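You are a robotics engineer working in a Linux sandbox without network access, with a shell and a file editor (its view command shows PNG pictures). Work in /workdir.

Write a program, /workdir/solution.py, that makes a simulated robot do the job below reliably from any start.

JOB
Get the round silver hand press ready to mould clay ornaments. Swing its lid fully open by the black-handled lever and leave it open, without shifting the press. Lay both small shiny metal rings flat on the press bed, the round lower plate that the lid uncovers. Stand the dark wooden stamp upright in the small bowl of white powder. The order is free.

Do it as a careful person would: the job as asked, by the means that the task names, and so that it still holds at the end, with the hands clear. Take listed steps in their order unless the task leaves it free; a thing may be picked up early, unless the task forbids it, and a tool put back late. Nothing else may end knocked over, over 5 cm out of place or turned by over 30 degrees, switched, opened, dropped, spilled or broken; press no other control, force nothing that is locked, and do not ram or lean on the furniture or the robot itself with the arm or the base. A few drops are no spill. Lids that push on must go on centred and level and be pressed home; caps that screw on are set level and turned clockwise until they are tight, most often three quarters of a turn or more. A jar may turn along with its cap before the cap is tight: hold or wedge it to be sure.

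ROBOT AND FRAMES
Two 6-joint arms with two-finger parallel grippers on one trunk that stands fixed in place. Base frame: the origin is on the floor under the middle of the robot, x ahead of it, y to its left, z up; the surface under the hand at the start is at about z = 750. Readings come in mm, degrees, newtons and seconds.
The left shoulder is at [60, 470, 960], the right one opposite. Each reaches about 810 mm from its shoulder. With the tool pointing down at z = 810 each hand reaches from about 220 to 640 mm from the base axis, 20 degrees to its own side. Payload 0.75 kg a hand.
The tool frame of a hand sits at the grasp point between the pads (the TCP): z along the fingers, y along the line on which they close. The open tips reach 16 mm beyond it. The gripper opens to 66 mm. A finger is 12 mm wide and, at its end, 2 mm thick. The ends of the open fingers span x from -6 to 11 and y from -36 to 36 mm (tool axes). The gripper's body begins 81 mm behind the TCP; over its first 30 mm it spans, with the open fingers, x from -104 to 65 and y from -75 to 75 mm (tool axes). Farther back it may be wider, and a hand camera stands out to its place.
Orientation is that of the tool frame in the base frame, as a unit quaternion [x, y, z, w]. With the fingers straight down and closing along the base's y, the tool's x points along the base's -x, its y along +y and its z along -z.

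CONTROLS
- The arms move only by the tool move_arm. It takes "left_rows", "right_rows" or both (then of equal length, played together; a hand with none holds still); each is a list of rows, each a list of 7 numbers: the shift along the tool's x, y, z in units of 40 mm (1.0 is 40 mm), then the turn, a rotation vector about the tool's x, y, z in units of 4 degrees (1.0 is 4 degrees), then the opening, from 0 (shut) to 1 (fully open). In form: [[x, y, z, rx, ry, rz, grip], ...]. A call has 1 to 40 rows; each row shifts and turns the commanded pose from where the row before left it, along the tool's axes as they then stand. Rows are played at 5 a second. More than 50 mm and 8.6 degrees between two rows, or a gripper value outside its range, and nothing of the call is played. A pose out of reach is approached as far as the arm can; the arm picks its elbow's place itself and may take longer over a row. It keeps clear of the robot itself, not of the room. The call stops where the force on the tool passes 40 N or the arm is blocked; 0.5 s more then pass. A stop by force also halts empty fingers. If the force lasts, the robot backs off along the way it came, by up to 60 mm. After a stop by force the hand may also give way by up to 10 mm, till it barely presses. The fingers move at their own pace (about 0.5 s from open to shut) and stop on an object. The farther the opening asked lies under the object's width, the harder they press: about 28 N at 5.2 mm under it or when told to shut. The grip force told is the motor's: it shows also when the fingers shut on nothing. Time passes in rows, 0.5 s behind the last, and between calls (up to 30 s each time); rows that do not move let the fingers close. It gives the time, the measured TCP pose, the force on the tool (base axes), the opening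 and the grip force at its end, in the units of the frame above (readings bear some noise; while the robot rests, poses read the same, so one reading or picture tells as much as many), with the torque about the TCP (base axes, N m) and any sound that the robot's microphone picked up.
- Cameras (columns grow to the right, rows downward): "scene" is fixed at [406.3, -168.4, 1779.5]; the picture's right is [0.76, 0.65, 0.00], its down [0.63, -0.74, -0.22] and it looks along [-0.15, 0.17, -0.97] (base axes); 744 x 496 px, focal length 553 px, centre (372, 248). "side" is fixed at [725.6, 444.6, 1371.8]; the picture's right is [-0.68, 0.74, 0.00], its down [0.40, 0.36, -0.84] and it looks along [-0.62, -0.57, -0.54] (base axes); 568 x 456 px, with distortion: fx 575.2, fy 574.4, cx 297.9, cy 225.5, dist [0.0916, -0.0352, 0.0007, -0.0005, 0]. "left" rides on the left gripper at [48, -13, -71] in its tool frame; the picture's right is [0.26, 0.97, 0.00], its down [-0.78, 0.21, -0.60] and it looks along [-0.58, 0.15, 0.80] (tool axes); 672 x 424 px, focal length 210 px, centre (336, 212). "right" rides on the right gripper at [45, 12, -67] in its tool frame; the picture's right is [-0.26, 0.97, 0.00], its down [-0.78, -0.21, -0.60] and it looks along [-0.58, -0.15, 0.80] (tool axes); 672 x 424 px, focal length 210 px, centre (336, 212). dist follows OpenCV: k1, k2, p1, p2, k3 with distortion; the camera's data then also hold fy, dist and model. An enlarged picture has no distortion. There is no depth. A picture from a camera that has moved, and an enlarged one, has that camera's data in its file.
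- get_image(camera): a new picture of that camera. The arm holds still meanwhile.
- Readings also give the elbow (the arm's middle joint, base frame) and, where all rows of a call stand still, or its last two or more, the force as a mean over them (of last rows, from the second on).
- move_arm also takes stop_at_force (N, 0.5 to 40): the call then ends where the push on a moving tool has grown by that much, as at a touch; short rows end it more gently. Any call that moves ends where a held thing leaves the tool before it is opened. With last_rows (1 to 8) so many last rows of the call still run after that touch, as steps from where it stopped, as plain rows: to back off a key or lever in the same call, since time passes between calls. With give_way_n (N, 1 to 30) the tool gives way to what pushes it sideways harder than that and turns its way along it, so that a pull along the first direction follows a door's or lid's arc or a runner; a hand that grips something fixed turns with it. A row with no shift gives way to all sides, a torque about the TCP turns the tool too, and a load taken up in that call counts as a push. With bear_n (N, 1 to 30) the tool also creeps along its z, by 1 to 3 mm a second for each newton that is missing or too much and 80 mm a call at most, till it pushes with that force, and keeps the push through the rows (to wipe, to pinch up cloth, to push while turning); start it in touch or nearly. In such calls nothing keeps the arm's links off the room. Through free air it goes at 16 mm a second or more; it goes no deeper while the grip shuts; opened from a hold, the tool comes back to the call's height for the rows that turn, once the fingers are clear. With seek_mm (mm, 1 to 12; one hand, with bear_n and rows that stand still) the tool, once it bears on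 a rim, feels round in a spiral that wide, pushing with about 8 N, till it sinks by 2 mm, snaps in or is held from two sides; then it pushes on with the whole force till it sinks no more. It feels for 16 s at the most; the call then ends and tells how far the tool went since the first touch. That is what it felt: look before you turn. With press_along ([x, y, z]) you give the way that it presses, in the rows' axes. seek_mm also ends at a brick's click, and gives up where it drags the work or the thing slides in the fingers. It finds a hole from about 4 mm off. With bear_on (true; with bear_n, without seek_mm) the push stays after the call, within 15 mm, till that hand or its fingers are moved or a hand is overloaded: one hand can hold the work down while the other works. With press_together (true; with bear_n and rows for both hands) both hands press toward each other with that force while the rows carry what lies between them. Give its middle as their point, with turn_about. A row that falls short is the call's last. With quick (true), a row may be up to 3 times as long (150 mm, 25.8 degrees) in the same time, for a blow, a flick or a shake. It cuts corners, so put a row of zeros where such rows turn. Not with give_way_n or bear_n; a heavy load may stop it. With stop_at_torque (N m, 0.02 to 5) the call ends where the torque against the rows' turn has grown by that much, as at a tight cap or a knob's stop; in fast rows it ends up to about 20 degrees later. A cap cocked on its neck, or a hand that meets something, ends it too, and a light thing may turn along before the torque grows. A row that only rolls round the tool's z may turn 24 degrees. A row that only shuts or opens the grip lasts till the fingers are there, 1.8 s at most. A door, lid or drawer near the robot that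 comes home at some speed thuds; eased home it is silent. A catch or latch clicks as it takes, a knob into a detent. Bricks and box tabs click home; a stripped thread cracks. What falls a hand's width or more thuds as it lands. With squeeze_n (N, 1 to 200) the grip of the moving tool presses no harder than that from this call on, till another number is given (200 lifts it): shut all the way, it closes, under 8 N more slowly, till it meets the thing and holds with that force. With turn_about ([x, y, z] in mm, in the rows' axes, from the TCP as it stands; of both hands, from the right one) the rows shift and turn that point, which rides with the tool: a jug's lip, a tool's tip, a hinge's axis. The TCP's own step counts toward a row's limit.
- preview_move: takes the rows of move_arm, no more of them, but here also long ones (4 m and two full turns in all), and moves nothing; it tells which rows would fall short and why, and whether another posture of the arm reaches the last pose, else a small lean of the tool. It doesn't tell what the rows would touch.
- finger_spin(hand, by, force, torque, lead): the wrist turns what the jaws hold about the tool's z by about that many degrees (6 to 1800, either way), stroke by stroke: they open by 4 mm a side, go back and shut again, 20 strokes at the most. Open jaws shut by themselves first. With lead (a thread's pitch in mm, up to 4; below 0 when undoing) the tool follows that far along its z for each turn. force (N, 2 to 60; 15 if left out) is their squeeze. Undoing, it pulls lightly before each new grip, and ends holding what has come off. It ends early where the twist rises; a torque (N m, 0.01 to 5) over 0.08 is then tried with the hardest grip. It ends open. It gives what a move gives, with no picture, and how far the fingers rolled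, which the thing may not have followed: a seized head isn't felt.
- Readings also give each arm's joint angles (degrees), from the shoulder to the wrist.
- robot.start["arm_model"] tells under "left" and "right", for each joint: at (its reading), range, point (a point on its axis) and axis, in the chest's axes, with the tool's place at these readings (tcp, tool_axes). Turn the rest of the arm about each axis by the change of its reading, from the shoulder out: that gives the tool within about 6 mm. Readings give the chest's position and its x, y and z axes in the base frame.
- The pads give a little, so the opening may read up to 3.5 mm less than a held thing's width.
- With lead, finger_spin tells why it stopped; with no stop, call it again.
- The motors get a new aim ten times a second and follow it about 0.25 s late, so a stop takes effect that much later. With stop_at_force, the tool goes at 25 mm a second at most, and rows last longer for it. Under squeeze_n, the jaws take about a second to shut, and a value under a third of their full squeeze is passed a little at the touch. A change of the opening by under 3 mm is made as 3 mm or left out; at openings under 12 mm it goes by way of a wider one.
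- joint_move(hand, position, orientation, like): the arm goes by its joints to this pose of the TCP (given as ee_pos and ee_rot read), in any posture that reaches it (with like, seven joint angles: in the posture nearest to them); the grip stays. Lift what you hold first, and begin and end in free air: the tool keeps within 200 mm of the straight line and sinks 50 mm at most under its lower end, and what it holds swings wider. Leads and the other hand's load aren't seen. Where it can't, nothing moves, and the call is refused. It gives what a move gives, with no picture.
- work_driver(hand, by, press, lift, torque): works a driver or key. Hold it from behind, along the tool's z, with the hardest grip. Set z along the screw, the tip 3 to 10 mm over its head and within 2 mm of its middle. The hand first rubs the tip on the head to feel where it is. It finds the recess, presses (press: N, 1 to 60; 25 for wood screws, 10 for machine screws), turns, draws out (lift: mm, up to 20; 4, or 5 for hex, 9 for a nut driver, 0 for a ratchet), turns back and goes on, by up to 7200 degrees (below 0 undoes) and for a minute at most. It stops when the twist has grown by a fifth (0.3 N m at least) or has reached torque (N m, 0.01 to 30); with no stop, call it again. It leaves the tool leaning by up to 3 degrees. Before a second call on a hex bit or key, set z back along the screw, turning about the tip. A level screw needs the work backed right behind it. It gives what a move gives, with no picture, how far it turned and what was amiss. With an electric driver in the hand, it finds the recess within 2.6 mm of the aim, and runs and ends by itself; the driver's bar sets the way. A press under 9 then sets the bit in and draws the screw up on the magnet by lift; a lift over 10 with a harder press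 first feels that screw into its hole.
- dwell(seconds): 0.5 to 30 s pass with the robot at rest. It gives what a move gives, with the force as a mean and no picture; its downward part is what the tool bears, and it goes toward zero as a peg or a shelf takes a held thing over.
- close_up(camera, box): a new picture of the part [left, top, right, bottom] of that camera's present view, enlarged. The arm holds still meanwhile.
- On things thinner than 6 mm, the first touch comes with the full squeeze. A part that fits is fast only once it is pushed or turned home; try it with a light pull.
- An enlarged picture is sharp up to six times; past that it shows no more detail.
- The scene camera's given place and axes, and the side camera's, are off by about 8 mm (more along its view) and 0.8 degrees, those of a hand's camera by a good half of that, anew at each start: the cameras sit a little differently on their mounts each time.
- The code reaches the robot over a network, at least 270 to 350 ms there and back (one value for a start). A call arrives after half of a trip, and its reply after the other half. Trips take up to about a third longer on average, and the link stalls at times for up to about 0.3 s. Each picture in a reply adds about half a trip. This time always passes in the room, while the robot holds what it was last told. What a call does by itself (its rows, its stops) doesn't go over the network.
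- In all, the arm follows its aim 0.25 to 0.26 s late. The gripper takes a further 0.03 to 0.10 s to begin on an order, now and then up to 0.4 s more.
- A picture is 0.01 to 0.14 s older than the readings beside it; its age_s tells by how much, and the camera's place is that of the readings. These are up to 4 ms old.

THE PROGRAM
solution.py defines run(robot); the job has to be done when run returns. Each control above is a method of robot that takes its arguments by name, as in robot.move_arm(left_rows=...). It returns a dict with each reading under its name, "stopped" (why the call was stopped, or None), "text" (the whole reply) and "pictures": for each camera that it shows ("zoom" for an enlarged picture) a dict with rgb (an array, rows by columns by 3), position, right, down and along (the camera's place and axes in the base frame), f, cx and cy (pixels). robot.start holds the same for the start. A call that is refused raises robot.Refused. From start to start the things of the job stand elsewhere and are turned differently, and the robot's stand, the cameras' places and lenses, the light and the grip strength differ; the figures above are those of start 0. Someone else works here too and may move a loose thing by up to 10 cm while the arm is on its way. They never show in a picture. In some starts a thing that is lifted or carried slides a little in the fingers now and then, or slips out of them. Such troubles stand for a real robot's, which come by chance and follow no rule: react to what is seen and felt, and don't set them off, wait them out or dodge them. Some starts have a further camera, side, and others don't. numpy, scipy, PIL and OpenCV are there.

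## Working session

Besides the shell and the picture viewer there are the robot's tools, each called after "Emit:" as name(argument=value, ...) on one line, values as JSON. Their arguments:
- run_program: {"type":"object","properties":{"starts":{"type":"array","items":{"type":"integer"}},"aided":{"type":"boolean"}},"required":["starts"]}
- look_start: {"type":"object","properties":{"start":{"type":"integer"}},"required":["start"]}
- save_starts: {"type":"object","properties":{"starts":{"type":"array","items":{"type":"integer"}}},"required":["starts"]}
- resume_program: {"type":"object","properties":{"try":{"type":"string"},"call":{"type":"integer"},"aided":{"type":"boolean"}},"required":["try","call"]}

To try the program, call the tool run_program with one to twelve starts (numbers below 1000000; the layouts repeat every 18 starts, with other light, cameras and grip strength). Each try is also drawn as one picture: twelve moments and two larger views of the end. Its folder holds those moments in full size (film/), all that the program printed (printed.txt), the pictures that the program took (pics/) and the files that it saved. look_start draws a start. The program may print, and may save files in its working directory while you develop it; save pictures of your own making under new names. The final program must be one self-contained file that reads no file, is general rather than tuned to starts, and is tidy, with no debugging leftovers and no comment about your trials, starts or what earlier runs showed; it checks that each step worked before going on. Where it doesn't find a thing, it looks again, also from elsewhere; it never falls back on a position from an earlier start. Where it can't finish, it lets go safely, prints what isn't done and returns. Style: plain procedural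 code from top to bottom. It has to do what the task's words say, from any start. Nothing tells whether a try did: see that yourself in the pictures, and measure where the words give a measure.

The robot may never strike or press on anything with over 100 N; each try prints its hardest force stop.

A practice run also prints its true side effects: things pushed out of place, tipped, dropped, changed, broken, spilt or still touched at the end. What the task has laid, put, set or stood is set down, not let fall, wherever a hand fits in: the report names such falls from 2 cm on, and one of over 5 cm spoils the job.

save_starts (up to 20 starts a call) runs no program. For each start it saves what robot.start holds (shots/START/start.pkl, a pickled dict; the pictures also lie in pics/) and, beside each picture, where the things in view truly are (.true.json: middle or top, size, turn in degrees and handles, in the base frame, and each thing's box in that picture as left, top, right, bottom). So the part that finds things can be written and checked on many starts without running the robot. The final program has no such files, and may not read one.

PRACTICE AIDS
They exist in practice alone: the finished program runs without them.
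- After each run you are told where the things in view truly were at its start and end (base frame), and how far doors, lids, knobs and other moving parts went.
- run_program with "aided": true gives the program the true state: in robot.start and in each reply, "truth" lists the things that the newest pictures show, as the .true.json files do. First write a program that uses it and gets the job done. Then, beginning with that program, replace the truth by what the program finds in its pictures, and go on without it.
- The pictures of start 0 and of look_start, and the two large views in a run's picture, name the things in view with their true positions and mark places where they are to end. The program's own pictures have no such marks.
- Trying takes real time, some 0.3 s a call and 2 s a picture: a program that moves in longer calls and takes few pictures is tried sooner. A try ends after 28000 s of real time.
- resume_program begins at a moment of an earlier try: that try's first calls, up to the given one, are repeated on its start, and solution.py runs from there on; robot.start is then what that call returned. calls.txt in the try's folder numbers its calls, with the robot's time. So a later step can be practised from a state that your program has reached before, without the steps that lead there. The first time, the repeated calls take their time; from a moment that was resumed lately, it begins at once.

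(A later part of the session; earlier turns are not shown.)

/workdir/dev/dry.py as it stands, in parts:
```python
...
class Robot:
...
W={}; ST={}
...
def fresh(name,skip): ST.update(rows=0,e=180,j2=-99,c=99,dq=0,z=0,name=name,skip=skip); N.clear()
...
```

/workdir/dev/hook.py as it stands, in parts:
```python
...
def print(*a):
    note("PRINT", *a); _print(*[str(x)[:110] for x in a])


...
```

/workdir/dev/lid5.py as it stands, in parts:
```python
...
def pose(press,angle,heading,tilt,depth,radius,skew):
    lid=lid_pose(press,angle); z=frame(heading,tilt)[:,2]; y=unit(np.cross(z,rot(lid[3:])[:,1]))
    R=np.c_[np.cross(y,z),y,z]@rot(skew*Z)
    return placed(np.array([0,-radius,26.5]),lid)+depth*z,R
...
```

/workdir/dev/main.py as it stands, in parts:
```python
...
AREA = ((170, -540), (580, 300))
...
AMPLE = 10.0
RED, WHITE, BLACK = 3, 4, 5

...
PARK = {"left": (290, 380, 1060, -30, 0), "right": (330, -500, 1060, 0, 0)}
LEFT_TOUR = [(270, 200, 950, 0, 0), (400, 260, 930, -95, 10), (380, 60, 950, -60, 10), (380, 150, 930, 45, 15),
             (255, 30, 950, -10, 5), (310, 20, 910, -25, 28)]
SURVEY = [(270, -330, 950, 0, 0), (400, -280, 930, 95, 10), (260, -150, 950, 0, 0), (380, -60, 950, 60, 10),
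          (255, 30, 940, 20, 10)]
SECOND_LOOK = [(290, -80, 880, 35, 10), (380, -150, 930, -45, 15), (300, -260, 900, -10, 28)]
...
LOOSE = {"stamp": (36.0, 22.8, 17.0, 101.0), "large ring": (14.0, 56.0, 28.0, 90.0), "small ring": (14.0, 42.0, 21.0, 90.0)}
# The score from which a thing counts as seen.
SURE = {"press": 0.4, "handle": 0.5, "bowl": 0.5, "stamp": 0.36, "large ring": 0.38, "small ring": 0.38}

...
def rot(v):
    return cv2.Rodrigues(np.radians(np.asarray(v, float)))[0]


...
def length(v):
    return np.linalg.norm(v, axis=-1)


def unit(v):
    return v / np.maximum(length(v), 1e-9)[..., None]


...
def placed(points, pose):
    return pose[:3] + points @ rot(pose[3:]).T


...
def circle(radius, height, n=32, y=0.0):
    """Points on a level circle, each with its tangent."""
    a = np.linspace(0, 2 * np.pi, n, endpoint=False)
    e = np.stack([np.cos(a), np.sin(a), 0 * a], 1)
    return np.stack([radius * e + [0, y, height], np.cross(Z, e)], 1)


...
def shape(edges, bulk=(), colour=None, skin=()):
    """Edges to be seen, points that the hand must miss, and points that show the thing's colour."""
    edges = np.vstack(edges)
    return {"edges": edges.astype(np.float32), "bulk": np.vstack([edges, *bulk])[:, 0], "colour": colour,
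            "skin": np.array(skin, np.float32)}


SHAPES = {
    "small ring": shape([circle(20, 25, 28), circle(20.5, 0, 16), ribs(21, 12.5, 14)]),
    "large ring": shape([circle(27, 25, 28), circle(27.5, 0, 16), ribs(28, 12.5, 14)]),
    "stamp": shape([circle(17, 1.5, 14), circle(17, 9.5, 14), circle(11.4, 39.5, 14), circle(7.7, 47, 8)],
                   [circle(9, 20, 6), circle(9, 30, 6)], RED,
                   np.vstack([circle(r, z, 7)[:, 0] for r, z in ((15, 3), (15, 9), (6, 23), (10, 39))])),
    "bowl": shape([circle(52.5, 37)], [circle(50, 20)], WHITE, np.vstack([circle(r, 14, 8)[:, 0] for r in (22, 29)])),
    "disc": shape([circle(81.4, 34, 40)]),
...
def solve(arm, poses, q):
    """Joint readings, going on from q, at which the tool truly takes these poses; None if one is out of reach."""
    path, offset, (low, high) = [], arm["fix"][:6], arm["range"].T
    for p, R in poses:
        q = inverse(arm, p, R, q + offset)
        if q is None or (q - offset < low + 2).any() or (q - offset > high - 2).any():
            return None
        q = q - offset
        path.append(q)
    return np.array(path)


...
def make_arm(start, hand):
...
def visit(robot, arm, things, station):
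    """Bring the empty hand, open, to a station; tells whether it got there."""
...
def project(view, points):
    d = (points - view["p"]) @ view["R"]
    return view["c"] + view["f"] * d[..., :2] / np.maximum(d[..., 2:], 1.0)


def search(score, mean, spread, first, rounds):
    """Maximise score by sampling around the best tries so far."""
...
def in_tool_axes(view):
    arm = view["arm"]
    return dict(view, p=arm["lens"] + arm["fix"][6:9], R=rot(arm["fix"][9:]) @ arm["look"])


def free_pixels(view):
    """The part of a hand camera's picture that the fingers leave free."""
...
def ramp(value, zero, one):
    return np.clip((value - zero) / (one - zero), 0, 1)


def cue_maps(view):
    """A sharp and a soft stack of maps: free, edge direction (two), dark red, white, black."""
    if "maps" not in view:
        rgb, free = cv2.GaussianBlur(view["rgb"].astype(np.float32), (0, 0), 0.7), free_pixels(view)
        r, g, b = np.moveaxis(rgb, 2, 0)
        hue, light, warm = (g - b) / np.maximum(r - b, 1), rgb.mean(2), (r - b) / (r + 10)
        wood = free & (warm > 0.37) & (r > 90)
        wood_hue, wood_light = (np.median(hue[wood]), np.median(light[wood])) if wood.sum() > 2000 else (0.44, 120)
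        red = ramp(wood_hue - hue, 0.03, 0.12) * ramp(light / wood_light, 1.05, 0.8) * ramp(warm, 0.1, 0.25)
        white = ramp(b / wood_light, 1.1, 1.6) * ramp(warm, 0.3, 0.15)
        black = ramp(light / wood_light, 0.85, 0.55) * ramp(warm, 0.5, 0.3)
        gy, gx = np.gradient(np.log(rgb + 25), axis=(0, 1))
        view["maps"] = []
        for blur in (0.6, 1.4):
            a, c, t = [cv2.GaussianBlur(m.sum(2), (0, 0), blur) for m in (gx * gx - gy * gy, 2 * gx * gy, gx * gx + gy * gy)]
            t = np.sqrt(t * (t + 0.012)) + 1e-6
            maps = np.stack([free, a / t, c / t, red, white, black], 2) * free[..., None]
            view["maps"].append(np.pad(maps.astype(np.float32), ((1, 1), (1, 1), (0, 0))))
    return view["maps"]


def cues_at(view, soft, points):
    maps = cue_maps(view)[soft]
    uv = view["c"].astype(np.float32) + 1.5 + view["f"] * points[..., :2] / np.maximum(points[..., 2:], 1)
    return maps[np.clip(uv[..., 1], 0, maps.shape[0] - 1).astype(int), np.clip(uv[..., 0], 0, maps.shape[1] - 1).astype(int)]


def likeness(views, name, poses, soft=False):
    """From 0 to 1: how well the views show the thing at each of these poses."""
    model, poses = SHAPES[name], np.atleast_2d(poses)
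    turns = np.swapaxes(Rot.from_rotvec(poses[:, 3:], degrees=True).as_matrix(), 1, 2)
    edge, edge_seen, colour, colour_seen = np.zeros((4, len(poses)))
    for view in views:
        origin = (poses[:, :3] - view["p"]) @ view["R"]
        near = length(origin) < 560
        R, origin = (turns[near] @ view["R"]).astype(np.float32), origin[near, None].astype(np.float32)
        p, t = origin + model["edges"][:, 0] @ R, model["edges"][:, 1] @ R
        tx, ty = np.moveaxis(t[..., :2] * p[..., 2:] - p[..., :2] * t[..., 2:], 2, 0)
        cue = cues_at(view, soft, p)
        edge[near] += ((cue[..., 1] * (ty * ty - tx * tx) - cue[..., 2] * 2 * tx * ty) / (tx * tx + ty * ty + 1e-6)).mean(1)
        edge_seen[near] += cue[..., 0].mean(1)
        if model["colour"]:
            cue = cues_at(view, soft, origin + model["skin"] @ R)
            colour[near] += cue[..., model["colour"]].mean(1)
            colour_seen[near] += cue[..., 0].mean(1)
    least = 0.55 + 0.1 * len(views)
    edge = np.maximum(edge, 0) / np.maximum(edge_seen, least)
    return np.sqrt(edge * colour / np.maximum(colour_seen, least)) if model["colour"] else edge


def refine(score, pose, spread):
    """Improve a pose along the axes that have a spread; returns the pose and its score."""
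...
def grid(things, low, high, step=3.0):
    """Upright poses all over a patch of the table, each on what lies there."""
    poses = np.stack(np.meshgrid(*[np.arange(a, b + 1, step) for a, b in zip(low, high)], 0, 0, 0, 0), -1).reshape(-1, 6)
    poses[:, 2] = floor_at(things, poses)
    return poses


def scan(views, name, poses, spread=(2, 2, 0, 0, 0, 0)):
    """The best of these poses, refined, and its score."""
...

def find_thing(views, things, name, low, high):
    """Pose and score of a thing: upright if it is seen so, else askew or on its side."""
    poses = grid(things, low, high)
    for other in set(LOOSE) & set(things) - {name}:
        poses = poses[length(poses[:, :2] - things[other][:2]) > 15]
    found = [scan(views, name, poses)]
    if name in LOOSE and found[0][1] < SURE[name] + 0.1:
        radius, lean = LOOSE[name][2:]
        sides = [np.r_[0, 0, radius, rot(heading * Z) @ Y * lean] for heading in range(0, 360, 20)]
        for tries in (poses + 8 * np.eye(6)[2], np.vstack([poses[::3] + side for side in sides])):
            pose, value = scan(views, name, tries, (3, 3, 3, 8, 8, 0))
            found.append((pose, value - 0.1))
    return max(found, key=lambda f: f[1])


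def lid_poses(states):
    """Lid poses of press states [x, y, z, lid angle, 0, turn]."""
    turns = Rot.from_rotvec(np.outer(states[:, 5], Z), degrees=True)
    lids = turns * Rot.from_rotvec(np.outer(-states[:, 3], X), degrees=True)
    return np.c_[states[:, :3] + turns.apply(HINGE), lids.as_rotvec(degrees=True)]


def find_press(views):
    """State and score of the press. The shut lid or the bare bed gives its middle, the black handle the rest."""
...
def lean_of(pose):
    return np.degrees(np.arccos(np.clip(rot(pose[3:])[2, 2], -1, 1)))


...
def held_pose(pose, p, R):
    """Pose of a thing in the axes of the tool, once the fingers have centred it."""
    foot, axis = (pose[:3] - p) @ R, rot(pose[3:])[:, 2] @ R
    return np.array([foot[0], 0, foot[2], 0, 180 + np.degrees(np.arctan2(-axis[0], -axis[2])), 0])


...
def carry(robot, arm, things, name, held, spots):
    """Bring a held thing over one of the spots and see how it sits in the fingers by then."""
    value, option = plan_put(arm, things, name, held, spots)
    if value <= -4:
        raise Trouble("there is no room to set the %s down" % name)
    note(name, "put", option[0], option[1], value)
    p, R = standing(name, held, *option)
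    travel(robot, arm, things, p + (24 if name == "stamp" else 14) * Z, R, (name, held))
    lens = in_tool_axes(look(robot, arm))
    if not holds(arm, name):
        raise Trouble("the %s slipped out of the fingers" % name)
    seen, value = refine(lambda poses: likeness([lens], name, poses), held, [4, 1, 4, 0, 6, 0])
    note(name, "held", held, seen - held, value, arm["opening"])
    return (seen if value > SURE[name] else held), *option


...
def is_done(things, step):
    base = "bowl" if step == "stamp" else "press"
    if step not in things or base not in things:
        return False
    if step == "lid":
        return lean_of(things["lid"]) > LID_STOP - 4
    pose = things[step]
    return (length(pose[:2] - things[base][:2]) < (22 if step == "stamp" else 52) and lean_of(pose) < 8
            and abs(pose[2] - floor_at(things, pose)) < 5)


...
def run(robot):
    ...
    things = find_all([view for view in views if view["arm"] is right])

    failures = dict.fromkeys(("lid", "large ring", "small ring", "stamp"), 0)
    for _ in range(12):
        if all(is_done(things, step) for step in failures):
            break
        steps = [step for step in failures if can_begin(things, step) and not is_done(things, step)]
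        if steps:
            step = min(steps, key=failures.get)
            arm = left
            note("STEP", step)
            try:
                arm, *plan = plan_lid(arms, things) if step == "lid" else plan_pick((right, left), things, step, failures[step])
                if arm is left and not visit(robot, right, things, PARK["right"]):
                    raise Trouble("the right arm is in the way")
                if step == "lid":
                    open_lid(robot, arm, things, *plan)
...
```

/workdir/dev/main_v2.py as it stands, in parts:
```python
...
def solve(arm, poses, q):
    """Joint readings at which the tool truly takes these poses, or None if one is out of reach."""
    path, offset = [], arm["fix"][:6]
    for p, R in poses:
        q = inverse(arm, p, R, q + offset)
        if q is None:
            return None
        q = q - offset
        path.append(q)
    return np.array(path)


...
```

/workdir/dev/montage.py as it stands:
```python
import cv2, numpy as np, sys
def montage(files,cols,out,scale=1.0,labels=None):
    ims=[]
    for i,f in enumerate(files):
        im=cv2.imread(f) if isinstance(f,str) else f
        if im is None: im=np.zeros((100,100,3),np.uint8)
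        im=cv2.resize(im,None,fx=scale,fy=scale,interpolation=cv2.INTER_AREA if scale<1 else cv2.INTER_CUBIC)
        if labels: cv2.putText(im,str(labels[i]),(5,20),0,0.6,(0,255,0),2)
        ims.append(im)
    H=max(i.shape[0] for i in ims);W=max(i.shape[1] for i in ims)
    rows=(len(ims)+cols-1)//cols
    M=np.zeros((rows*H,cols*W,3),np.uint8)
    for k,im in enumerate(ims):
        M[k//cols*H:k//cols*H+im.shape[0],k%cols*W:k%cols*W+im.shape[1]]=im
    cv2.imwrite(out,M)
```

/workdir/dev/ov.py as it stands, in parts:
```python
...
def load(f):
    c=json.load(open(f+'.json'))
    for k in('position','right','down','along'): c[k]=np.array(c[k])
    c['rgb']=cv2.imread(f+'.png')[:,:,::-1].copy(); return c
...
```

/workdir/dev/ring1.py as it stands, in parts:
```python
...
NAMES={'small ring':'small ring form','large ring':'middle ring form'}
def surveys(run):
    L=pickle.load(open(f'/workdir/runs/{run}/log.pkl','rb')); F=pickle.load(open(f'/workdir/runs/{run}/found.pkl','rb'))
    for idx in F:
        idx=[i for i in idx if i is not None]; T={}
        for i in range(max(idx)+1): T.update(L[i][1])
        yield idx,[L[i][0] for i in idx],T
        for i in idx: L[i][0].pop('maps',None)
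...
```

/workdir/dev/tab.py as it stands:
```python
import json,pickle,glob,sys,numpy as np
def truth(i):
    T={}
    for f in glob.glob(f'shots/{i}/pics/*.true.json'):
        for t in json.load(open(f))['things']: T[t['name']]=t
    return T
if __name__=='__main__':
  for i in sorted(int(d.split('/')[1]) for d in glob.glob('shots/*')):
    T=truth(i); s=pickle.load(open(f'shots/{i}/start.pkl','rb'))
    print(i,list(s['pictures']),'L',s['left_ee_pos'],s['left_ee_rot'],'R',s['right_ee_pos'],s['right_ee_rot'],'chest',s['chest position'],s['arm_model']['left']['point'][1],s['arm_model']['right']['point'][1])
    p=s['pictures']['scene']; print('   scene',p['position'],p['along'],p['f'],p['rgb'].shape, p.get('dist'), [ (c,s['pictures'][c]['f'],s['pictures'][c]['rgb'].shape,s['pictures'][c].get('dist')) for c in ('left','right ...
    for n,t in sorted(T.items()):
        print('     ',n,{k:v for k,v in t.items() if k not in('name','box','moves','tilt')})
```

```bash
cd /workdir && cat > dev/st1.py <<'E'
from ring1 import *
from montage import montage
def overlay(view,name,pose,col,img,k):
    uv=(project(view,placed(SHAPES[name]['edges'][:,0],pose))+.5)*k
    for u in uv: cv2.circle(img,(int(u[0]),int(u[1])),2,col,-1)
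ims=[]
for run,i,held in (('011_start5',43,[7.5,0,36.3,0,192.1,0]),('011_start6',43,[9.6,0,35.2,0,192.4,0]),('009_start10',28,[9.6,0,34.6,0,192.4,0])):
    L=pickle.load(open(f'/workdir/runs/{run}/log.pkl','rb')); v=in_tool_axes(L[i][0]); held=np.array(held,float)
    seen,val=refine(lambda p:likeness([v],'stamp',p),held,[4,1,4,0,6,0])
    p,R=L[i][2]; print(run,seen-held,val,L[i][1]['flower clay stamp'], 'tool',p,R[:,2].round(3))
    k=4; c=project(v,placed(25*Z,seen))
    for on in(0,1):
        img=cv2.resize(cv2.convertScaleAbs(v['rgb'][...,::-1],alpha=1.5),None,fx=k,fy=k,interpolation=cv2.INTER_CUBIC)
        if on: overlay(v,'stamp',seen,(0,255,0),img,k)
        x,y=(c*k).astype(int); ims.append(img[y-240:y+240,x-260:x+260])
montage(ims[::2]+ims[1::2],3,'/workdir/dev/out.png',1,['5','6','10','','',''])
E
cd dev && python st1.py; python - <<'E'
import pickle
for s in (3,5,6,13): print(s, pickle.load(open(f'/workdir/shots/{s}/start.pkl','rb'))['left_joint angles'])
E
```

```text
011_start5 [-2.   0.3 -1.5  0.  -5.3  0. ] 0.7025175800173743 {'name': 'flower clay stamp', 'centre': [381.0, -387.0, 809.0], 'size': [34.0, 34.0, 47.0], 'yaw': -137.0, 'tilt': 1, 'foot_top_z': [785.0, 832.0]} tool [ 387.4 -387.1  821.5] [ 0.2  0.1 -1. ]
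011_start6 [-0.8 -0.1 -3.1  0.  -3.8  0. ] 0.6049082885710146 {'name': 'flower clay stamp', 'centre': [385.0, -360.0, 808.0], 'size': [34.0, 34.0, 47.0], 'yaw': 81.0, 'tilt': 0, 'foot_top_z': [784.0, 831.0]} tool [ 389.6 -361.4  820.4] [ 0.2  0.1 -1. ]
009_start10 [-4.2 -0.3  1.3  0.  -5.9  0. ] 0.7389161088935208 {'name': 'flower clay stamp', 'centre': [435.0, -325.0, 809.0], 'size': [34.0, 34.0, 47.0], 'yaw': 111.0, 'tilt': 5, 'foot_top_z': [784.0, 834.0]} tool [ 433.3 -325.7  820.1] [ 0.2  0.1 -1. ]
3 [61.7, 39.1, 0.0, 16.0, 0.0, 125.5, 61.6]
5 [-0.1, -2.8, 0.0, 81.3, 0.1, 102.2, -0.2]
6 [0.0, -2.7, 0.0, 81.3, 0.0, 102.1, -0.2]
13 [0.2, -19.2, 0.0, 90.9, -0.1, 108.9, 0.2]
```

View /workdir/dev/out.png

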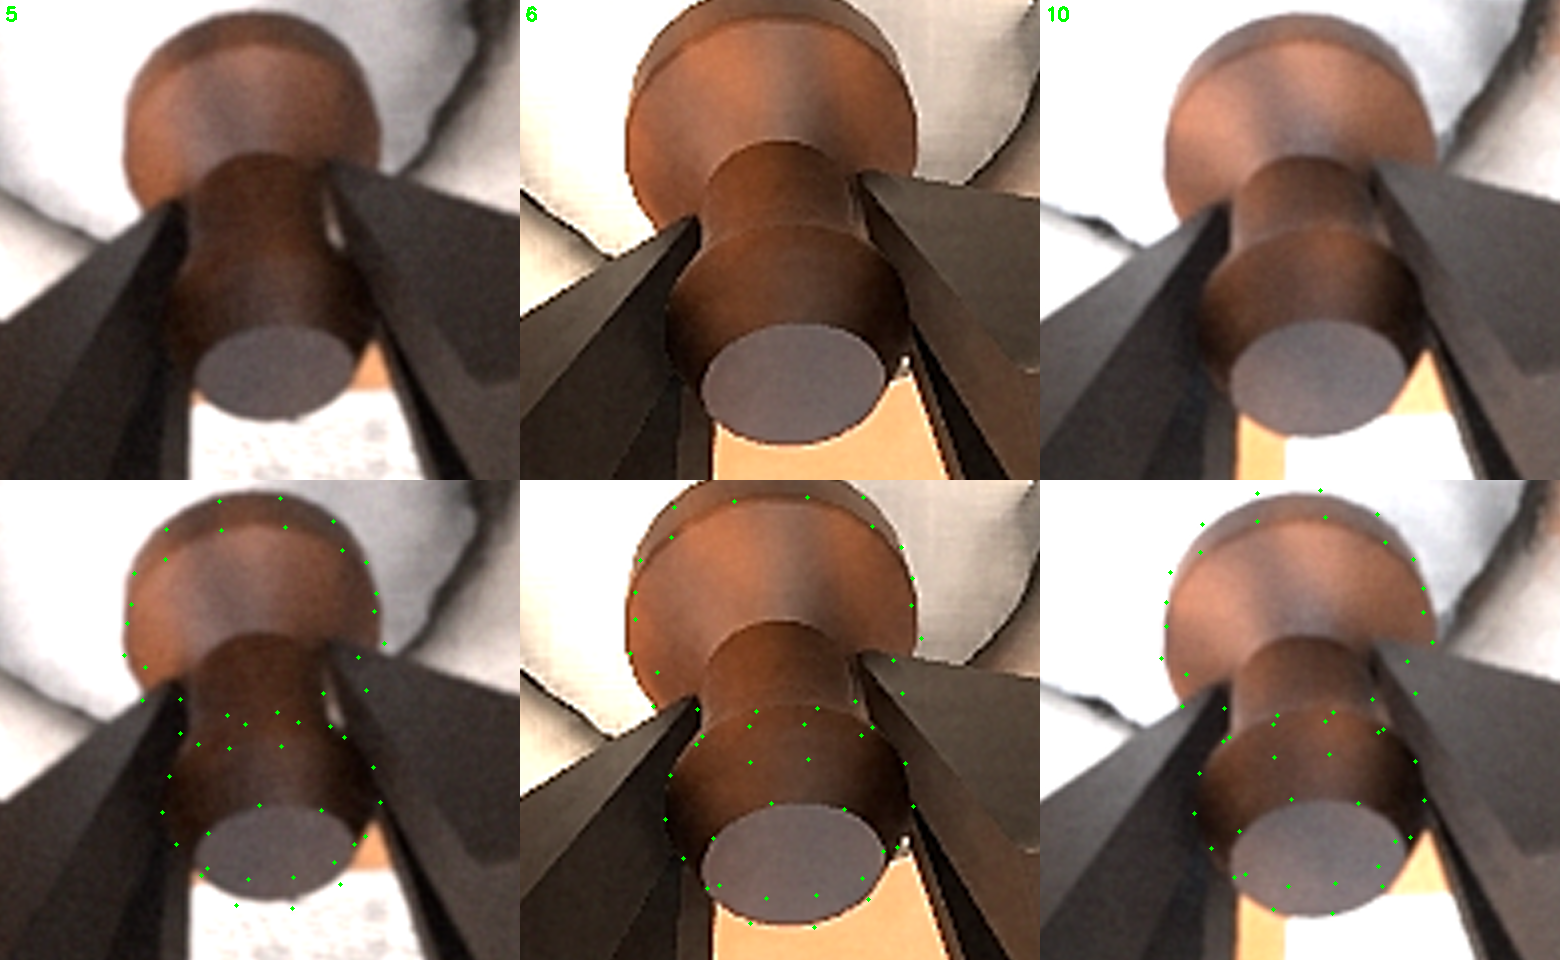

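```bash
cd /workdir && grep -h -A8 "STEP stamp" runs/011_start3/notes.txt runs/011_start13/notes.txt | grep -v "fall short" | cut -c1-150; grep -h "stamp (" runs/011_start3/notes.txt runs/011_start13/notes.txt | grep -v "pic 0" | cut -c1-150; cat > dev/st2.py <<'E'
from ring1 import *
from montage import montage
import re
V=[]
for run in ('009_start0','009_start10','011_start3','011_start5','011_start6','011_start13'):
    L=pickle.load(open(f'/workdir/runs/{run}/log.pkl','rb'))
    for i,(v,T,(p,R)) in enumerate(L):
        t=T.get('flower clay stamp')
        if t and length(np.array(t['centre'])-p)<75 and t['tilt']<=1:
            V.append((run,i,dict(v,arm=dict(v['arm'])),t,p,R))
    del L
def grad(v):
    g=np.log(cv2.GaussianBlur(v['rgb'].astype(np.float32),(0,0),.8)+25); return [np.stack(np.gradient(g[...,c]),-1) for c in range(3)]
def circ(v,G,pos,r,z,front):
    """edge strength along circles (r,z arrays) about pos"""
    d=unit(np.r_[(v['p']-pos)[:2],0]); a=np.radians(np.linspace(-front,front,25))
    e=np.cos(a)[:,None]*d+np.sin(a)[:,None]*np.cross(Z,d); t=np.cross(Z,e)
    P=pos+np.asarray(r)[...,None,None]*e+np.asarray(z)[...,None,None]*Z; uv=project(v,P); tt=unit(project(v,P+.1*t)-uv)
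    s=sum((ndi.map_coordinates(g[...,1],np.moveaxis(uv[...,::-1],-1,0),order=1)*tt[...,1]-ndi.map_coordinates(g[...,0],np.moveaxis(uv[...,::-1],-1,0),order=1)*tt[...,0])**2 for g in G)
    return (s/(s+.002)).mean(-1)**.5
pickle.dump(V,open('stampviews.pkl','wb'))
tot=0; ims=[]
rr,zz=np.meshgrid(np.arange(5,20,.2),np.arange(52,-4,-.25))
for run,i,v,t,p,R in V:
    G=grad(v); held=v['opening']<25
    if not held and t['centre'][2]>775: continue
    z0=t['centre'][2]-23.5
    def sc(x):
        return np.array([circ(v,G,q,7.7,47,180)+circ(v,G,q,17,0,75) for q in x])
    x0=np.r_[t['centre'][:2],z0]; f,_=scan([v],'stamp',np.r_[x0,0,0,0]+grid({},(-12,-12),(12,12))*[1,1,0,0,0,0])
    x,val=search(sc,f[:3],[1,1,1 if held else .05],300,4)
    print(run,i,held,x-x0,round(val,2))
    m=circ(v,G,x,rr,zz,75); tot=tot+m; ims.append(cv2.resize(np.uint8(np.clip(m*255,0,255)),None,fx=2,fy=2))
tot/=len(ims); pk=(tot==ndi.maximum_filter(tot,7))&(tot>.5)
for r,z,s in zip(rr[pk],zz[pk],tot[pk]): print('%.1f %.1f %.2f'%(r,z,s))
cv2.imwrite('out.png',np.hstack([cv2.resize(np.uint8(tot/tot.max()*255),None,fx=2,fy=2)]+ims[:9]))
E
cd dev && python st2.py
```

```text
STEP stamp
stamp plan right 10.00 45.37 12.00
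stamp seen [1.  0.1 0.  0.  0.  0. ] 0.59
stamp miss [0.3 1.4 0.4]
stamp opening 17.80
stamp put [ 395.2 -383.5  760. ] 14.48 10.00
  pic 35 right flower clay stamp ([393.0, -377.0, 808.0], 0)
stamp held [ 10.6   0.   35.4   0.  192.3   0. ] [-2.  -0.  -0.9  0.  -4.1  0. ] 0.63 17.80
bowl seen [-0.5  0.6  0.   0.   0.   0. ] 0.47
--
STEP stamp
stamp plan right 10.00 -12.83 12.00
stamp seen [-0.3  1.   0.   0.   0.   0. ] 0.60
stamp miss [-0.7  1.1 -0. ]
stamp opening 18.00
stamp put [ 413.8 -385.3  760. ] 13.45 10.00
  pic 45 right flower clay stamp ([404.0, -389.0, 806.0], 1)
stamp held [  7.    0.   35.3   0.  192.    0. ] [-2.1  0.3  0.1  0.  -3.4  0. ] 0.66 18.00
bowl seen [ 0.1 -0.5  0.   0.   0.   0. ] 0.62
  pic 35 right flower clay stamp ([393.0, -377.0, 808.0], 0)
  pic 37 right flower clay stamp ([391.0, -378.0, 857.0], 0)
  pic 38 right flower clay stamp ([396.0, -375.0, 809.0], 3)
  pic 39 right flower clay stamp ([393.0, -376.0, 783.0], 2)
  pic 40 right flower clay stamp ([394.0, -376.0, 785.0], 4)
  pic 45 right flower clay stamp ([404.0, -389.0, 806.0], 1)
  pic 47 right flower clay stamp ([405.0, -391.0, 782.0], 2)
  pic 48 right flower clay stamp ([405.0, -391.0, 785.0], 2)
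009_start0 27 False [10.3  0.7 -0.3] 1.88
009_start0 28 True [11.8  1.8 -3.3] 1.94
009_start10 27 False [-3.3  1.3 -0.3] 1.72
009_start10 29 True [-1.4 -0.4 -2.1] 1.96
011_start3 34 False [ 3.5 -4.5 -0.4] 1.89
011_start3 35 True [ 3.  -5.6 -1.8] 1.94
011_start3 36 True [ 3.  -5.7 -1.8] 1.94
011_start3 37 True [ 2.3 -5.2 -1.1] 1.96
011_start5 42 False [ 5.5 -0.3 -0.4] 1.85
011_start5 43 True [ 8.8  0.1 -3.5] 1.93
011_start5 44 True [ 8.7  0.3 -3.3] 1.93
011_start6 42 False [ 3.1 -2.1 -0.3] 1.89
011_start6 43 True [ 3.4 -2.5 -0.6] 1.94
011_start6 44 True [ 3.4 -2.5 -0.6] 1.94
011_start6 45 True [ 2.6 -2.4  0.6] 1.96
011_start13 44 False [ 8.3  3.2 -0.3] 1.88
011_start13 45 True [10.8  5.7 -2.2] 1.93
011_start13 46 True [10.8  5.6 -2.3] 1.93
8.4 47.2 0.96
17.0 45.5 0.59
18.6 42.5 0.57
15.0 39.5 0.64
11.8 38.8 0.84
14.8 38.2 0.64
19.8 36.8 0.56
19.6 35.2 0.57
19.8 28.2 0.51
17.4 27.0 0.53
19.8 25.8 0.53
16.4 25.5 0.55
17.8 25.5 0.53
17.0 22.8 0.55
7.2 16.8 0.94
17.6 12.2 0.92
16.8 0.5 0.98
```

```bash
cd /workdir/dev && cat > st3.py <<'E'
from ring1 import *
src=open('st2.py').read(); exec(src[src.index('def grad'):src.index("pickle.dump(V")])
V=[x for x in pickle.load(open('stampviews.pkl','rb')) if x[2]['opening']<25 or x[3]['centre'][2]<775]
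P=np.array([[8.3,47],[11.6,38.8],[7.2,16.8],[17,11],[17,0.]]); FR=[180,110,70,100,80]
Gs=[grad(x[2]) for x in V]; X0=[]
for run,i,v,t,p,R in V:
    x0=np.r_[t['centre'][:2],t['centre'][2]-23.5]; X0.append(scan([v],'stamp',np.r_[x0,0,0,0]+grid({},(-12,-12),(12,12))*[1,1,0,0,0,0])[0][:3])
for it in range(2):
    for k,(run,i,v,t,p,R) in enumerate(V):
        X0[k],_=search(lambda x:np.array([sum(circ(v,Gs[k],q,*P[j],FR[j]) for j in (0,3,4)) for q in x]),X0[k],[1,1,1 if v['opening']<25 else .02],200,2)
    for j in range(5):
        dr,dz=np.meshgrid(np.arange(-1.5,1.6,.1)*(j<3),np.arange(-3,3.1,.2)*(j not in(0,4)))
        m=sum(circ(x[2],G,q,P[j,0]+dr,P[j,1]+dz,FR[j]) for x,G,q in zip(V,Gs,X0))/len(V); k=m.argmax(); P[j]+=dr.flat[k],dz.flat[k]; print(it,j,P[j],m.max().round(2))
skin=SHAPES['stamp']['skin']
cands={'old':SHAPES['stamp'],
 'new':shape([circle(17,0,16),circle(*P[3],16),circle(*P[1],12),circle(*P[0],14)],(),RED,skin),
 'neck':shape([circle(17,0,16),circle(*P[3],16),circle(*P[2],8),circle(*P[1],12),circle(*P[0],14)],(),RED,skin),
 'fine':shape([circle(17,0,28),circle(*P[3],28),circle(*P[1],16),circle(*P[0],24)],(),RED,skin)}
for run,i,v,t,p,R in V+[None]*0:
    if v['opening']>25: continue
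    k=[j for j,x in enumerate(V) if x[2] is v][0]; held=held_pose(np.r_[X0[k],0,0,0],p,R); lens=in_tool_axes(v); out=[]
    for n,sh in cands.items():
        SHAPES['x']=sh; seen,val=refine(lambda q:likeness([lens],'x',q),held+[1,0,1,0,2,0],[4,1,4,0,6,0]); out.append('%s %s %.2f'%(n,(seen-held)[[0,2,4]],val))
    print(run,i,t['tilt'],' | '.join(out))
E
python st3.py
```

```text
0 0 [ 8.3 47. ] 0.97
0 1 [12.  38.8] 0.86
0 2 [ 7.3 17. ] 0.95
0 3 [17.  10.8] 0.93
0 4 [17.  0.] 0.97
1 0 [ 8.2 47. ] 0.97
1 1 [12.  38.8] 0.87
1 2 [ 7.3 17. ] 0.95
1 3 [17.  10.8] 0.93
1 4 [17.  0.] 0.97
009_start0 28 1 old [-0.  -1.6 -2.9] 0.72 | new [-0.3 -3.9 -5.6] 0.70 | neck [-0.6 -3.3 -5.3] 0.67 | fine [-0.  -1.9 -3.2] 0.70
009_start10 29 1 old [ 0.1 -0.2 -0.8] 0.73 | new [ 0.1 -0.8 -0.2] 0.73 | neck [ 0.1 -0.8 -0.3] 0.71 | fine [-0.2  1.   0.8] 0.74
011_start3 35 0 old [-0.4 -2.9 -4.1] 0.63 | new [-0.5 -1.  -2.2] 0.63 | neck [-0.6 -0.8 -2.1] 0.62 | fine [-0.4 -1.1 -1.8] 0.65
011_start3 36 0 old [-0.3 -2.7 -3.7] 0.64 | new [-0.1 -1.5 -1.6] 0.63 | neck [ 0.1 -1.7 -1.4] 0.60 | fine [ 0.  -0.8 -0.6] 0.65
011_start3 37 0 old [-0.1 -0.5 -1.2] 0.61 | new [0.3 0.7 0.6] 0.58 | neck [-0.4  1.1 -0.6] 0.56 | fine [0.4 0.4 0.6] 0.63
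011_start5 43 1 old [-0.2 -4.7 -5.2] 0.70 | new [ 0.3 -2.4 -1.9] 0.70 | neck [ 0.4 -2.4 -1.9] 0.69 | fine [-0.1 -1.3 -1.7] 0.70
011_start5 44 1 old [ 0.9 -8.8 -5.9] 0.68 | new [0.1 0.9 1.6] 0.69 | neck [ 0.1 -3.8 -4.1] 0.66 | fine [ 0.5 -1.2 -0. ] 0.70
011_start6 43 0 old [-0.4 -3.2 -4. ] 0.60 | new [-0.8  0.  -0.9] 0.60 | neck [-0.6 -0.7 -1.6] 0.58 | fine [-0.5 -2.  -2.4] 0.61
011_start6 44 0 old [-0.3 -5.2 -5. ] 0.59 | new [-0.1  1.2  0.9] 0.61 | neck [-0.2  1.3  0.8] 0.58 | fine [-0.  -0.3 -0.1] 0.59
011_start6 45 0 old [0.3 0.3 0.8] 0.57 | new [-0.3 -0.1 -0.8] 0.59 | neck [-0.4  0.  -0.6] 0.57 | fine [-0.2  0.8  0.2] 0.59
011_start13 45 1 old [-0.1 -2.5 -3.2] 0.66 | new [-0.3  1.   0.3] 0.64 | neck [-0.3  1.   0.4] 0.62 | fine [-0.  -0.9 -0.6] 0.67
011_start13 46 1 old [-0.6 -1.6 -2.7] 0.66 | new [0.2 0.3 0.1] 0.64 | neck [0.3 0.2 0.2] 0.62 | fine [ 0.2 -0.2 -0.6] 0.67
```

```bash
cd /workdir && python - <<'E'
s=open('dev/main.py').read()
def rep(a,b,n=1):
    global s
    assert s.count(a)==n,(s.count(a),a)
    s=s.replace(a,b)
rep('[circle(17, 1.5, 14), circle(17, 9.5, 14), circle(11.4, 39.5, 14), circle(7.7, 47, 8)]','[circle(17, 0, 24), circle(17, 10.8, 24), circle(12, 38.8, 16), circle(8.2, 47, 20)]')
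rep('''    seen, value = refine(lambda poses: likeness([lens], name, poses), held, [4, 1, 4, 0, 6, 0])''',
    '''    seen, value = refine(lambda poses: likeness([lens], name, poses) - 0.004 * length(poses - held), held, [4, 1, 4, 0, 6, 0])''')
rep('''    path, offset, (low, high) = [], arm["fix"][:6], arm["range"].T
''','''    path, offset = [], arm["fix"][:6]
    low, high = np.minimum(arm["range"][:, 0] + 2, q - 1), np.maximum(arm["range"][:, 1] - 2, q + 1)
''')
rep('(q - offset < low + 2).any() or (q - offset > high - 2).any()','(q - offset < low).any() or (q - offset > high).any()')
open('dev/main.py','w').write(s)
E
cat > dev/bowl1.py <<'E'
from ring1 import *
def comps(views,pose):
    out=[]
    for v in views:
        rgb=v['rgb'].astype(float); r,g,b=np.moveaxis(rgb,2,0); warm=(r-b)/(r+10); free=free_pixels(v); wood=free&(warm>.37)&(r>90)
        uv=project(v,placed(SHAPES['bowl']['skin'],pose)).round().astype(int); ok=(uv>=0).all(1)&(uv<[672,424]).all(1)
        if ok.sum()<8 or length(pose[:3]-v['p'])>560: continue
        uv=uv[ok]; uv=uv[free[uv[:,1],uv[:,0]]]
        if len(uv)<8: continue
        px=rgb[uv[:,1],uv[:,0]]; w=np.median(rgb[wood],0); m=np.percentile(px,60,axis=0)
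        out.append('%s/%s'%(m.astype(int),w.astype(int)))
    return ' '.join(out[:3])
for run in ('009_start0','009_start10','011_start3','011_start5','011_start6','011_start13'):
    for k,(idx,views,T) in enumerate(surveys(run)):
        if k not in (0,4): continue
        c=np.array(T['chalk powder bowl']['centre'][:2]); poses=grid({},*AREA); d=length(poses[:,:2]-c)
        SHAPES['x']=dict(SHAPES['bowl'],colour=None)
        p1,v1=scan(views,'bowl',poses[d<18]); p0,v0=scan(views,'bowl',poses[d>35]); e0=scan(views,'x',poses[d>35])
        print(run,k,'%.2f/%.2f edge %.2f/%.2f'%(v1,v0,likeness(views,'x',p1)[0],e0[1]),comps(views,p1))
E
cd dev && python bowl1.py
```

```text
009_start0 0 0.86/0.42 edge 0.77/0.39 [255 254 254]/[190 129  77] [251 251 246]/[172 113  66] [248 249 246]/[168 116  75]
009_start0 4 0.69/0.45 edge 0.80/0.38 [205 203 199]/[186 127  77] [230 227 222]/[184 123  73] [186 183 178]/[183 125  79]
009_start10 0 0.85/0.42 edge 0.81/0.32 [250 251 250]/[199 137  84] [255 254 255]/[184 123  74] [227 227 234]/[167 115  74]
009_start10 4 0.68/0.42 edge 0.76/0.31 [207 210 215]/[194 134  81] [218 218 224]/[186 126  76] [208 207 214]/[187 130  83]
011_start3 0 0.88/0.45 edge 0.84/0.37 [224 218 203]/[172 115  65] [248 242 225]/[194 134  82]
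011_start3 4 0.62/0.44 edge 0.79/0.34 [187 183 168]/[169 111  63]
011_start5 0 0.83/0.41 edge 0.80/0.39 [213 205 203]/[161 105  64] [217 210 209]/[157 102  62] [231 221 221]/[182 123  80]
011_start5 4 0.71/0.45 edge 0.81/0.39 [175 168 167]/[160 103  62]
011_start6 0 0.76/0.35 edge 0.84/0.36 [247 225 201]/[182 112  61] [254 245 217]/[190 118  67] [246 224 200]/[192 122  71]
011_start6 4 0.44/0.33 edge 0.84/0.34 [209 186 164]/[180 111  60] [137  96  81]/[164 102  57]
011_start13 0 0.86/0.40 edge 0.79/0.43 [237 234 226]/[177 120  71] [232 228 220]/[183 127  79]
011_start13 4 0.64/0.52 edge 0.77/0.39 [197 194 185]/[171 114  65] [110  65  56]/[151 101  60]
```

```bash
cd /workdir && python - <<'E'
s=open('dev/main.py').read()
def rep(a,b,n=1):
    global s
    assert s.count(a)==n,(s.count(a),a)
    s=s.replace(a,b)
rep('RED, WHITE, BLACK = 3, 4, 5','RED, BLACK = 3, 4')
rep('''[circle(50, 20)], WHITE, np.vstack([circle(r, 14, 8)[:, 0] for r in (22, 29)])),''','''[circle(50, 20)]),''')
rep('''        white = ramp(b / wood_light, 1.1, 1.6) * ramp(warm, 0.3, 0.15)
''','')
rep('red, white, black], 2)','red, black], 2)')
rep('dark red, white, black.','dark red, black.')
rep('''        cue = cues_at(view, soft, p)
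        edge[near] += ((cue[..., 1] * (ty * ty - tx * tx) - cue[..., 2] * 2 * tx * ty) / (tx * tx + ty * ty + 1e-6)).mean(1)
''','''        course = np.stack([ty * ty - tx * tx, -2 * tx * ty], 2) / (tx * tx + ty * ty + 1e-6)[..., None]
        if name in LOOSE:
            course -= course.mean(1, keepdims=True)  # a straight line must not pass for a circle seen edge-on
        cue = cues_at(view, soft, p)
        edge[near] += (cue[..., 1:3] * course).sum(2).mean(1)
''')
rep('"bowl": 0.5,','"bowl": 0.56,')
rep('found[0][1] < SURE[name] + 0.1:','found[0][1] < SURE[name]:')
rep('step = min(steps, key=failures.get)','step = min(steps, key=lambda step: failures[step] // 2)')
open('dev/main.py','w').write(s)
E
cat > dev/all1.py <<'E'
from ring1 import *
NAMES.update({'stamp':'flower clay stamp','bowl':'chalk powder bowl'})
for run in sys.argv[1:]:
    last=None
    for k,(idx,views,T) in enumerate(surveys(run)):
        key=[np.round(np.array(T[n]['centre'])/8).tolist() for n in NAMES.values()]
        if key==last: continue
        last=key; state,pv=find_press(views); things={'press':state*[1,1,1,0,0,1]}; g=state[:2]-T['press bed']['top'][:2]; out=['press %.2f'%pv]
        for name in ('bowl','stamp','large ring','small ring'):
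            t=T[NAMES[name]]; c=np.array(t['centre'][:2])+g; poses=grid(things,*AREA); d=length(poses[:,:2]-c)
            p1,v1=scan(views,name,poses[d<12]); far=poses[d>(22 if name!='bowl' else 35)]; v0=scan(views,name,far)[1]; vl=0
            if name in LOOSE and k==0:
                radius,lean=LOOSE[name][2:]; sides=[np.r_[0,0,radius,rot(h*Z)@Y*lean] for h in range(0,360,20)]
                far=poses[d>60]; vl=scan(views,name,np.vstack([far[::3]+s for s in sides]),(3,3,3,8,8,0))[1]
            if name=='bowl': things[name]=p1
            out.append('%s %.2f/%.2f%s%s'%(name[:5],v1,v0,'/L%.2f'%vl if vl else '',' tilt%d'%t['tilt'] if t['tilt']>2 else ''))
        print(run,k,' | '.join(out),flush=True)
    L=pickle.load(open(f'/workdir/runs/{run}/log.pkl','rb'))
    for i,(v,T,(p,R)) in enumerate(L):
        if 10<v['opening']<21 and 'chalk powder bowl' in T:
            c=np.array(T['chalk powder bowl']['centre'][:2]); poses=grid({},c-110,c+110); d=length(poses[:,:2]-c)
            print('   hand',i,'z %.0f'%p[2],'%.2f/%.2f'%(scan([v],'bowl',poses[d<15])[1],scan([v],'bowl',poses[d>25])[1]),end=''); v.pop('maps')
    print(); del L
E
cd dev; (python all1.py 009_start0 009_start10 011_start3 > d1.txt 2>&1 & python all1.py 011_start5 011_start6 011_start13 > d2.txt 2>&1; wait); cat d1.txt d2.txt
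```

```text
009_start0 0 press 0.77 | bowl 0.78/0.39 | stamp 0.58/0.19/L0.33 | large 0.54/0.23/L0.22 | small 0.49/0.31/L0.38
009_start0 2 press 0.55 | bowl 0.80/0.37 | stamp 0.61/0.15 tilt4 | large 0.51/0.26 | small 0.46/0.28
009_start0 3 press 0.54 | bowl 0.79/0.36 | stamp 0.59/0.15 tilt5 | large 0.50/0.27 | small 0.47/0.31
009_start0 4 press 0.53 | bowl 0.80/0.38 | stamp 0.60/0.15 tilt6 | large 0.13/0.26 tilt31 | small 0.47/0.22
009_start0 7 press 0.51 | bowl 0.78/0.36 | stamp 0.56/0.16 tilt8 | large 0.15/0.23 tilt31 | small 0.47/0.18
   hand 28 z 822 0.75/0.47   hand 29 z 798 0.74/0.41
009_start10 0 press 0.78 | bowl 0.82/0.35 | stamp 0.57/0.18/L0.25 | large 0.54/0.26/L0.32 | small 0.48/0.30/L0.29
009_start10 2 press 0.65 | bowl 0.79/0.32 | stamp 0.58/0.17 | large 0.51/0.24 | small 0.49/0.29
009_start10 3 press 0.66 | bowl 0.79/0.33 | stamp 0.60/0.20 | large 0.48/0.25 | small 0.49/0.28
009_start10 4 press 0.63 | bowl 0.77/0.31 | stamp 0.60/0.20 | large 0.49/0.25 | small 0.52/0.28
009_start10 5 press 0.64 | bowl 0.80/0.32 | stamp 0.60/0.20 | large 0.45/0.27 | small 0.48/0.25
   hand 28 z 820 0.71/0.31   hand 29 z 797 0.77/0.29
011_start3 0 press 0.76 | bowl 0.84/0.32 | stamp 0.61/0.14/L0.21 | large 0.58/0.26/L0.35 | small 0.53/0.30/L0.27
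011_start3 2 press 0.72 | bowl 0.84/0.35 | stamp 0.58/0.18 | large 0.54/0.32 | small 0.54/0.32
011_start3 3 press 0.72 | bowl 0.86/0.35 | stamp 0.57/0.19 | large 0.53/0.31 | small 0.55/0.31
011_start3 4 press 0.72 | bowl 0.85/0.36 | stamp 0.49/0.23 tilt4 | large 0.54/0.39 | small 0.55/0.31
   hand 35 z 821 0.76/0.35   hand 36 z 821 0.77/0.34   hand 37 z 870 0.69/0.40   hand 38 z 821 0.77/0.34   hand 39 z 796 0.74/0.24
011_start5 0 press 0.77 | bowl 0.81/0.39 | stamp 0.59/0.19/L0.23 | large 0.54/0.22/L0.37 | small 0.48/0.30/L0.26
011_start5 2 press 0.64 | bowl 0.82/0.38 | stamp 0.61/0.21 | large 0.48/0.26 | small 0.48/0.27
011_start5 3 press 0.62 | bowl 0.82/0.37 | stamp 0.60/0.20 | large 0.50/0.26 | small 0.45/0.27
011_start5 4 press 0.63 | bowl 0.84/0.39 | stamp 0.62/0.25 tilt7 | large 0.48/0.27 | small 0.46/0.29
011_start5 5 press 0.62 | bowl 0.83/0.37 | stamp 0.56/0.23 tilt7 | large 0.47/0.26 | small 0.44/0.29
   hand 43 z 821 0.70/0.27   hand 44 z 821 0.70/0.30   hand 45 z 794 0.78/0.43
011_start6 0 press 0.77 | bowl 0.84/0.29 | stamp 0.51/0.15/L0.19 | large 0.56/0.25/L0.37 | small 0.57/0.28/L0.26
011_start6 2 press 0.71 | bowl 0.89/0.28 | stamp 0.53/0.15 | large 0.57/0.30 | small 0.56/0.29
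011_start6 3 press 0.72 | bowl 0.89/0.29 | stamp 0.54/0.17 | large 0.60/0.28 | small 0.57/0.29
011_start6 4 press 0.72 | bowl 0.88/0.30 | stamp 0.51/0.20 tilt5 | large 0.56/0.28 | small 0.56/0.29
011_start6 7 press 0.71 | bowl 0.89/0.28 | stamp 0.46/0.19 tilt6 | large 0.56/0.31 | small 0.54/0.31
   hand 43 z 820 0.62/0.31   hand 44 z 820 0.62/0.29   hand 45 z 870 0.63/0.36   hand 46 z 817 0.56/0.26   hand 47 z 794 0.55/0.25
011_start13 0 press 0.79 | bowl 0.83/0.43 | stamp 0.63/0.22/L0.18 | large 0.55/0.24/L0.38 | small 0.53/0.28/L0.27
011_start13 2 press 0.66 | bowl 0.86/0.40 | stamp 0.63/0.20 | large 0.51/0.31 | small 0.51/0.29
011_start13 3 press 0.67 | bowl 0.82/0.40 | stamp 0.66/0.18 | large 0.48/0.30 | small 0.47/0.30
011_start13 4 press 0.67 | bowl 0.85/0.39 | stamp 0.58/0.18 | large 0.51/0.29 | small 0.50/0.28
   hand 45 z 818 0.76/0.34   hand 46 z 818 0.76/0.36   hand 47 z 795 0.70/0.36
```

```bash
cd /workdir && python - <<'E'
s=open('dev/main.py').read()
def rep(a,b,n=1):
    global s
    assert s.count(a)==n,(s.count(a),a)
    s=s.replace(a,b)
rep('"bowl": 0.56,','"bowl": 0.52,')
a=s.index('def find_thing('); b=s.index('def lid_poses(')
s=s[:a]+'''def find_thing(views, things, name, low, high):
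    """Pose and score of a thing: upright, unless it is seen clearly better askew or on its side."""
    poses = grid(things, low, high)
    for other in set(LOOSE) & set(things):
        poses = poses[length(poses[:, :2] - things[other][:2]) > 15]
    if "bowl" in things and name != "stamp":
        poses = poses[length(poses[:, :2] - things["bowl"][:2]) > 60]
    upright, value = scan(views, name, poses)
    if name not in LOOSE:
        return upright, value
    loosely = (3, 3, 3, 8, 8, 0)
    found = [refine(lambda tries: likeness(views, name, tries), upright, loosely)]
    if value < SURE[name]:
        radius, lean = LOOSE[name][2:]
        sides = [np.r_[0, 0, radius, rot(heading * Z) @ Y * lean] for heading in range(0, 360, 20)]
        found += [scan(views, name, tries, loosely) for tries in (poses + 8 * np.eye(6)[2], np.vstack([poses[::3] + side for side in sides]))]
    pose, best = max(found, key=lambda f: f[1])
    return (pose, best - 0.05) if best > value + 0.1 else (upright, value)


'''+s[b:]
rep('and lean_of(pose) < 8\n','and lean_of(pose) < (12 if step == "stamp" else 6)\n')
open('dev/main.py','w').write(s)
E
cat dev/main.py dev/hook.py > solution.py; cd dev; python - <<'E'
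import dry,pickle
from dry import *
for s in range(18):
    S=pickle.load(open(f'shots/{s}/start.pkl','rb')); left,right=[make_arm(S,h) for h in('left','right')]; W.clear(); fresh('',()); r=Robot()
    ok=[visit(r,right,{},PARK['right'])]+[visit(r,left,{},t) for t in LEFT_TOUR+[PARK['left']]]+[visit(r,right,{},t) for t in SURVEY+SECOND_LOOK]
    print(s,all(ok),'dq %.0f'%ST['dq'],end='; ')
E
```

```text
0 True dq 13; 1 True dq 12; 2 True dq 12; 3 True dq 14; 4 True dq 15; 5 True dq 12; 6 True dq 12; 7 True dq 14; 8 True dq 12; 9 True dq 12; 10 True dq 12; 11 True dq 13; 12 True dq 13; 13 True dq 12; 14 True dq 12; 15 True dq 12; 16 True dq 12; 17 True dq 12; 
```

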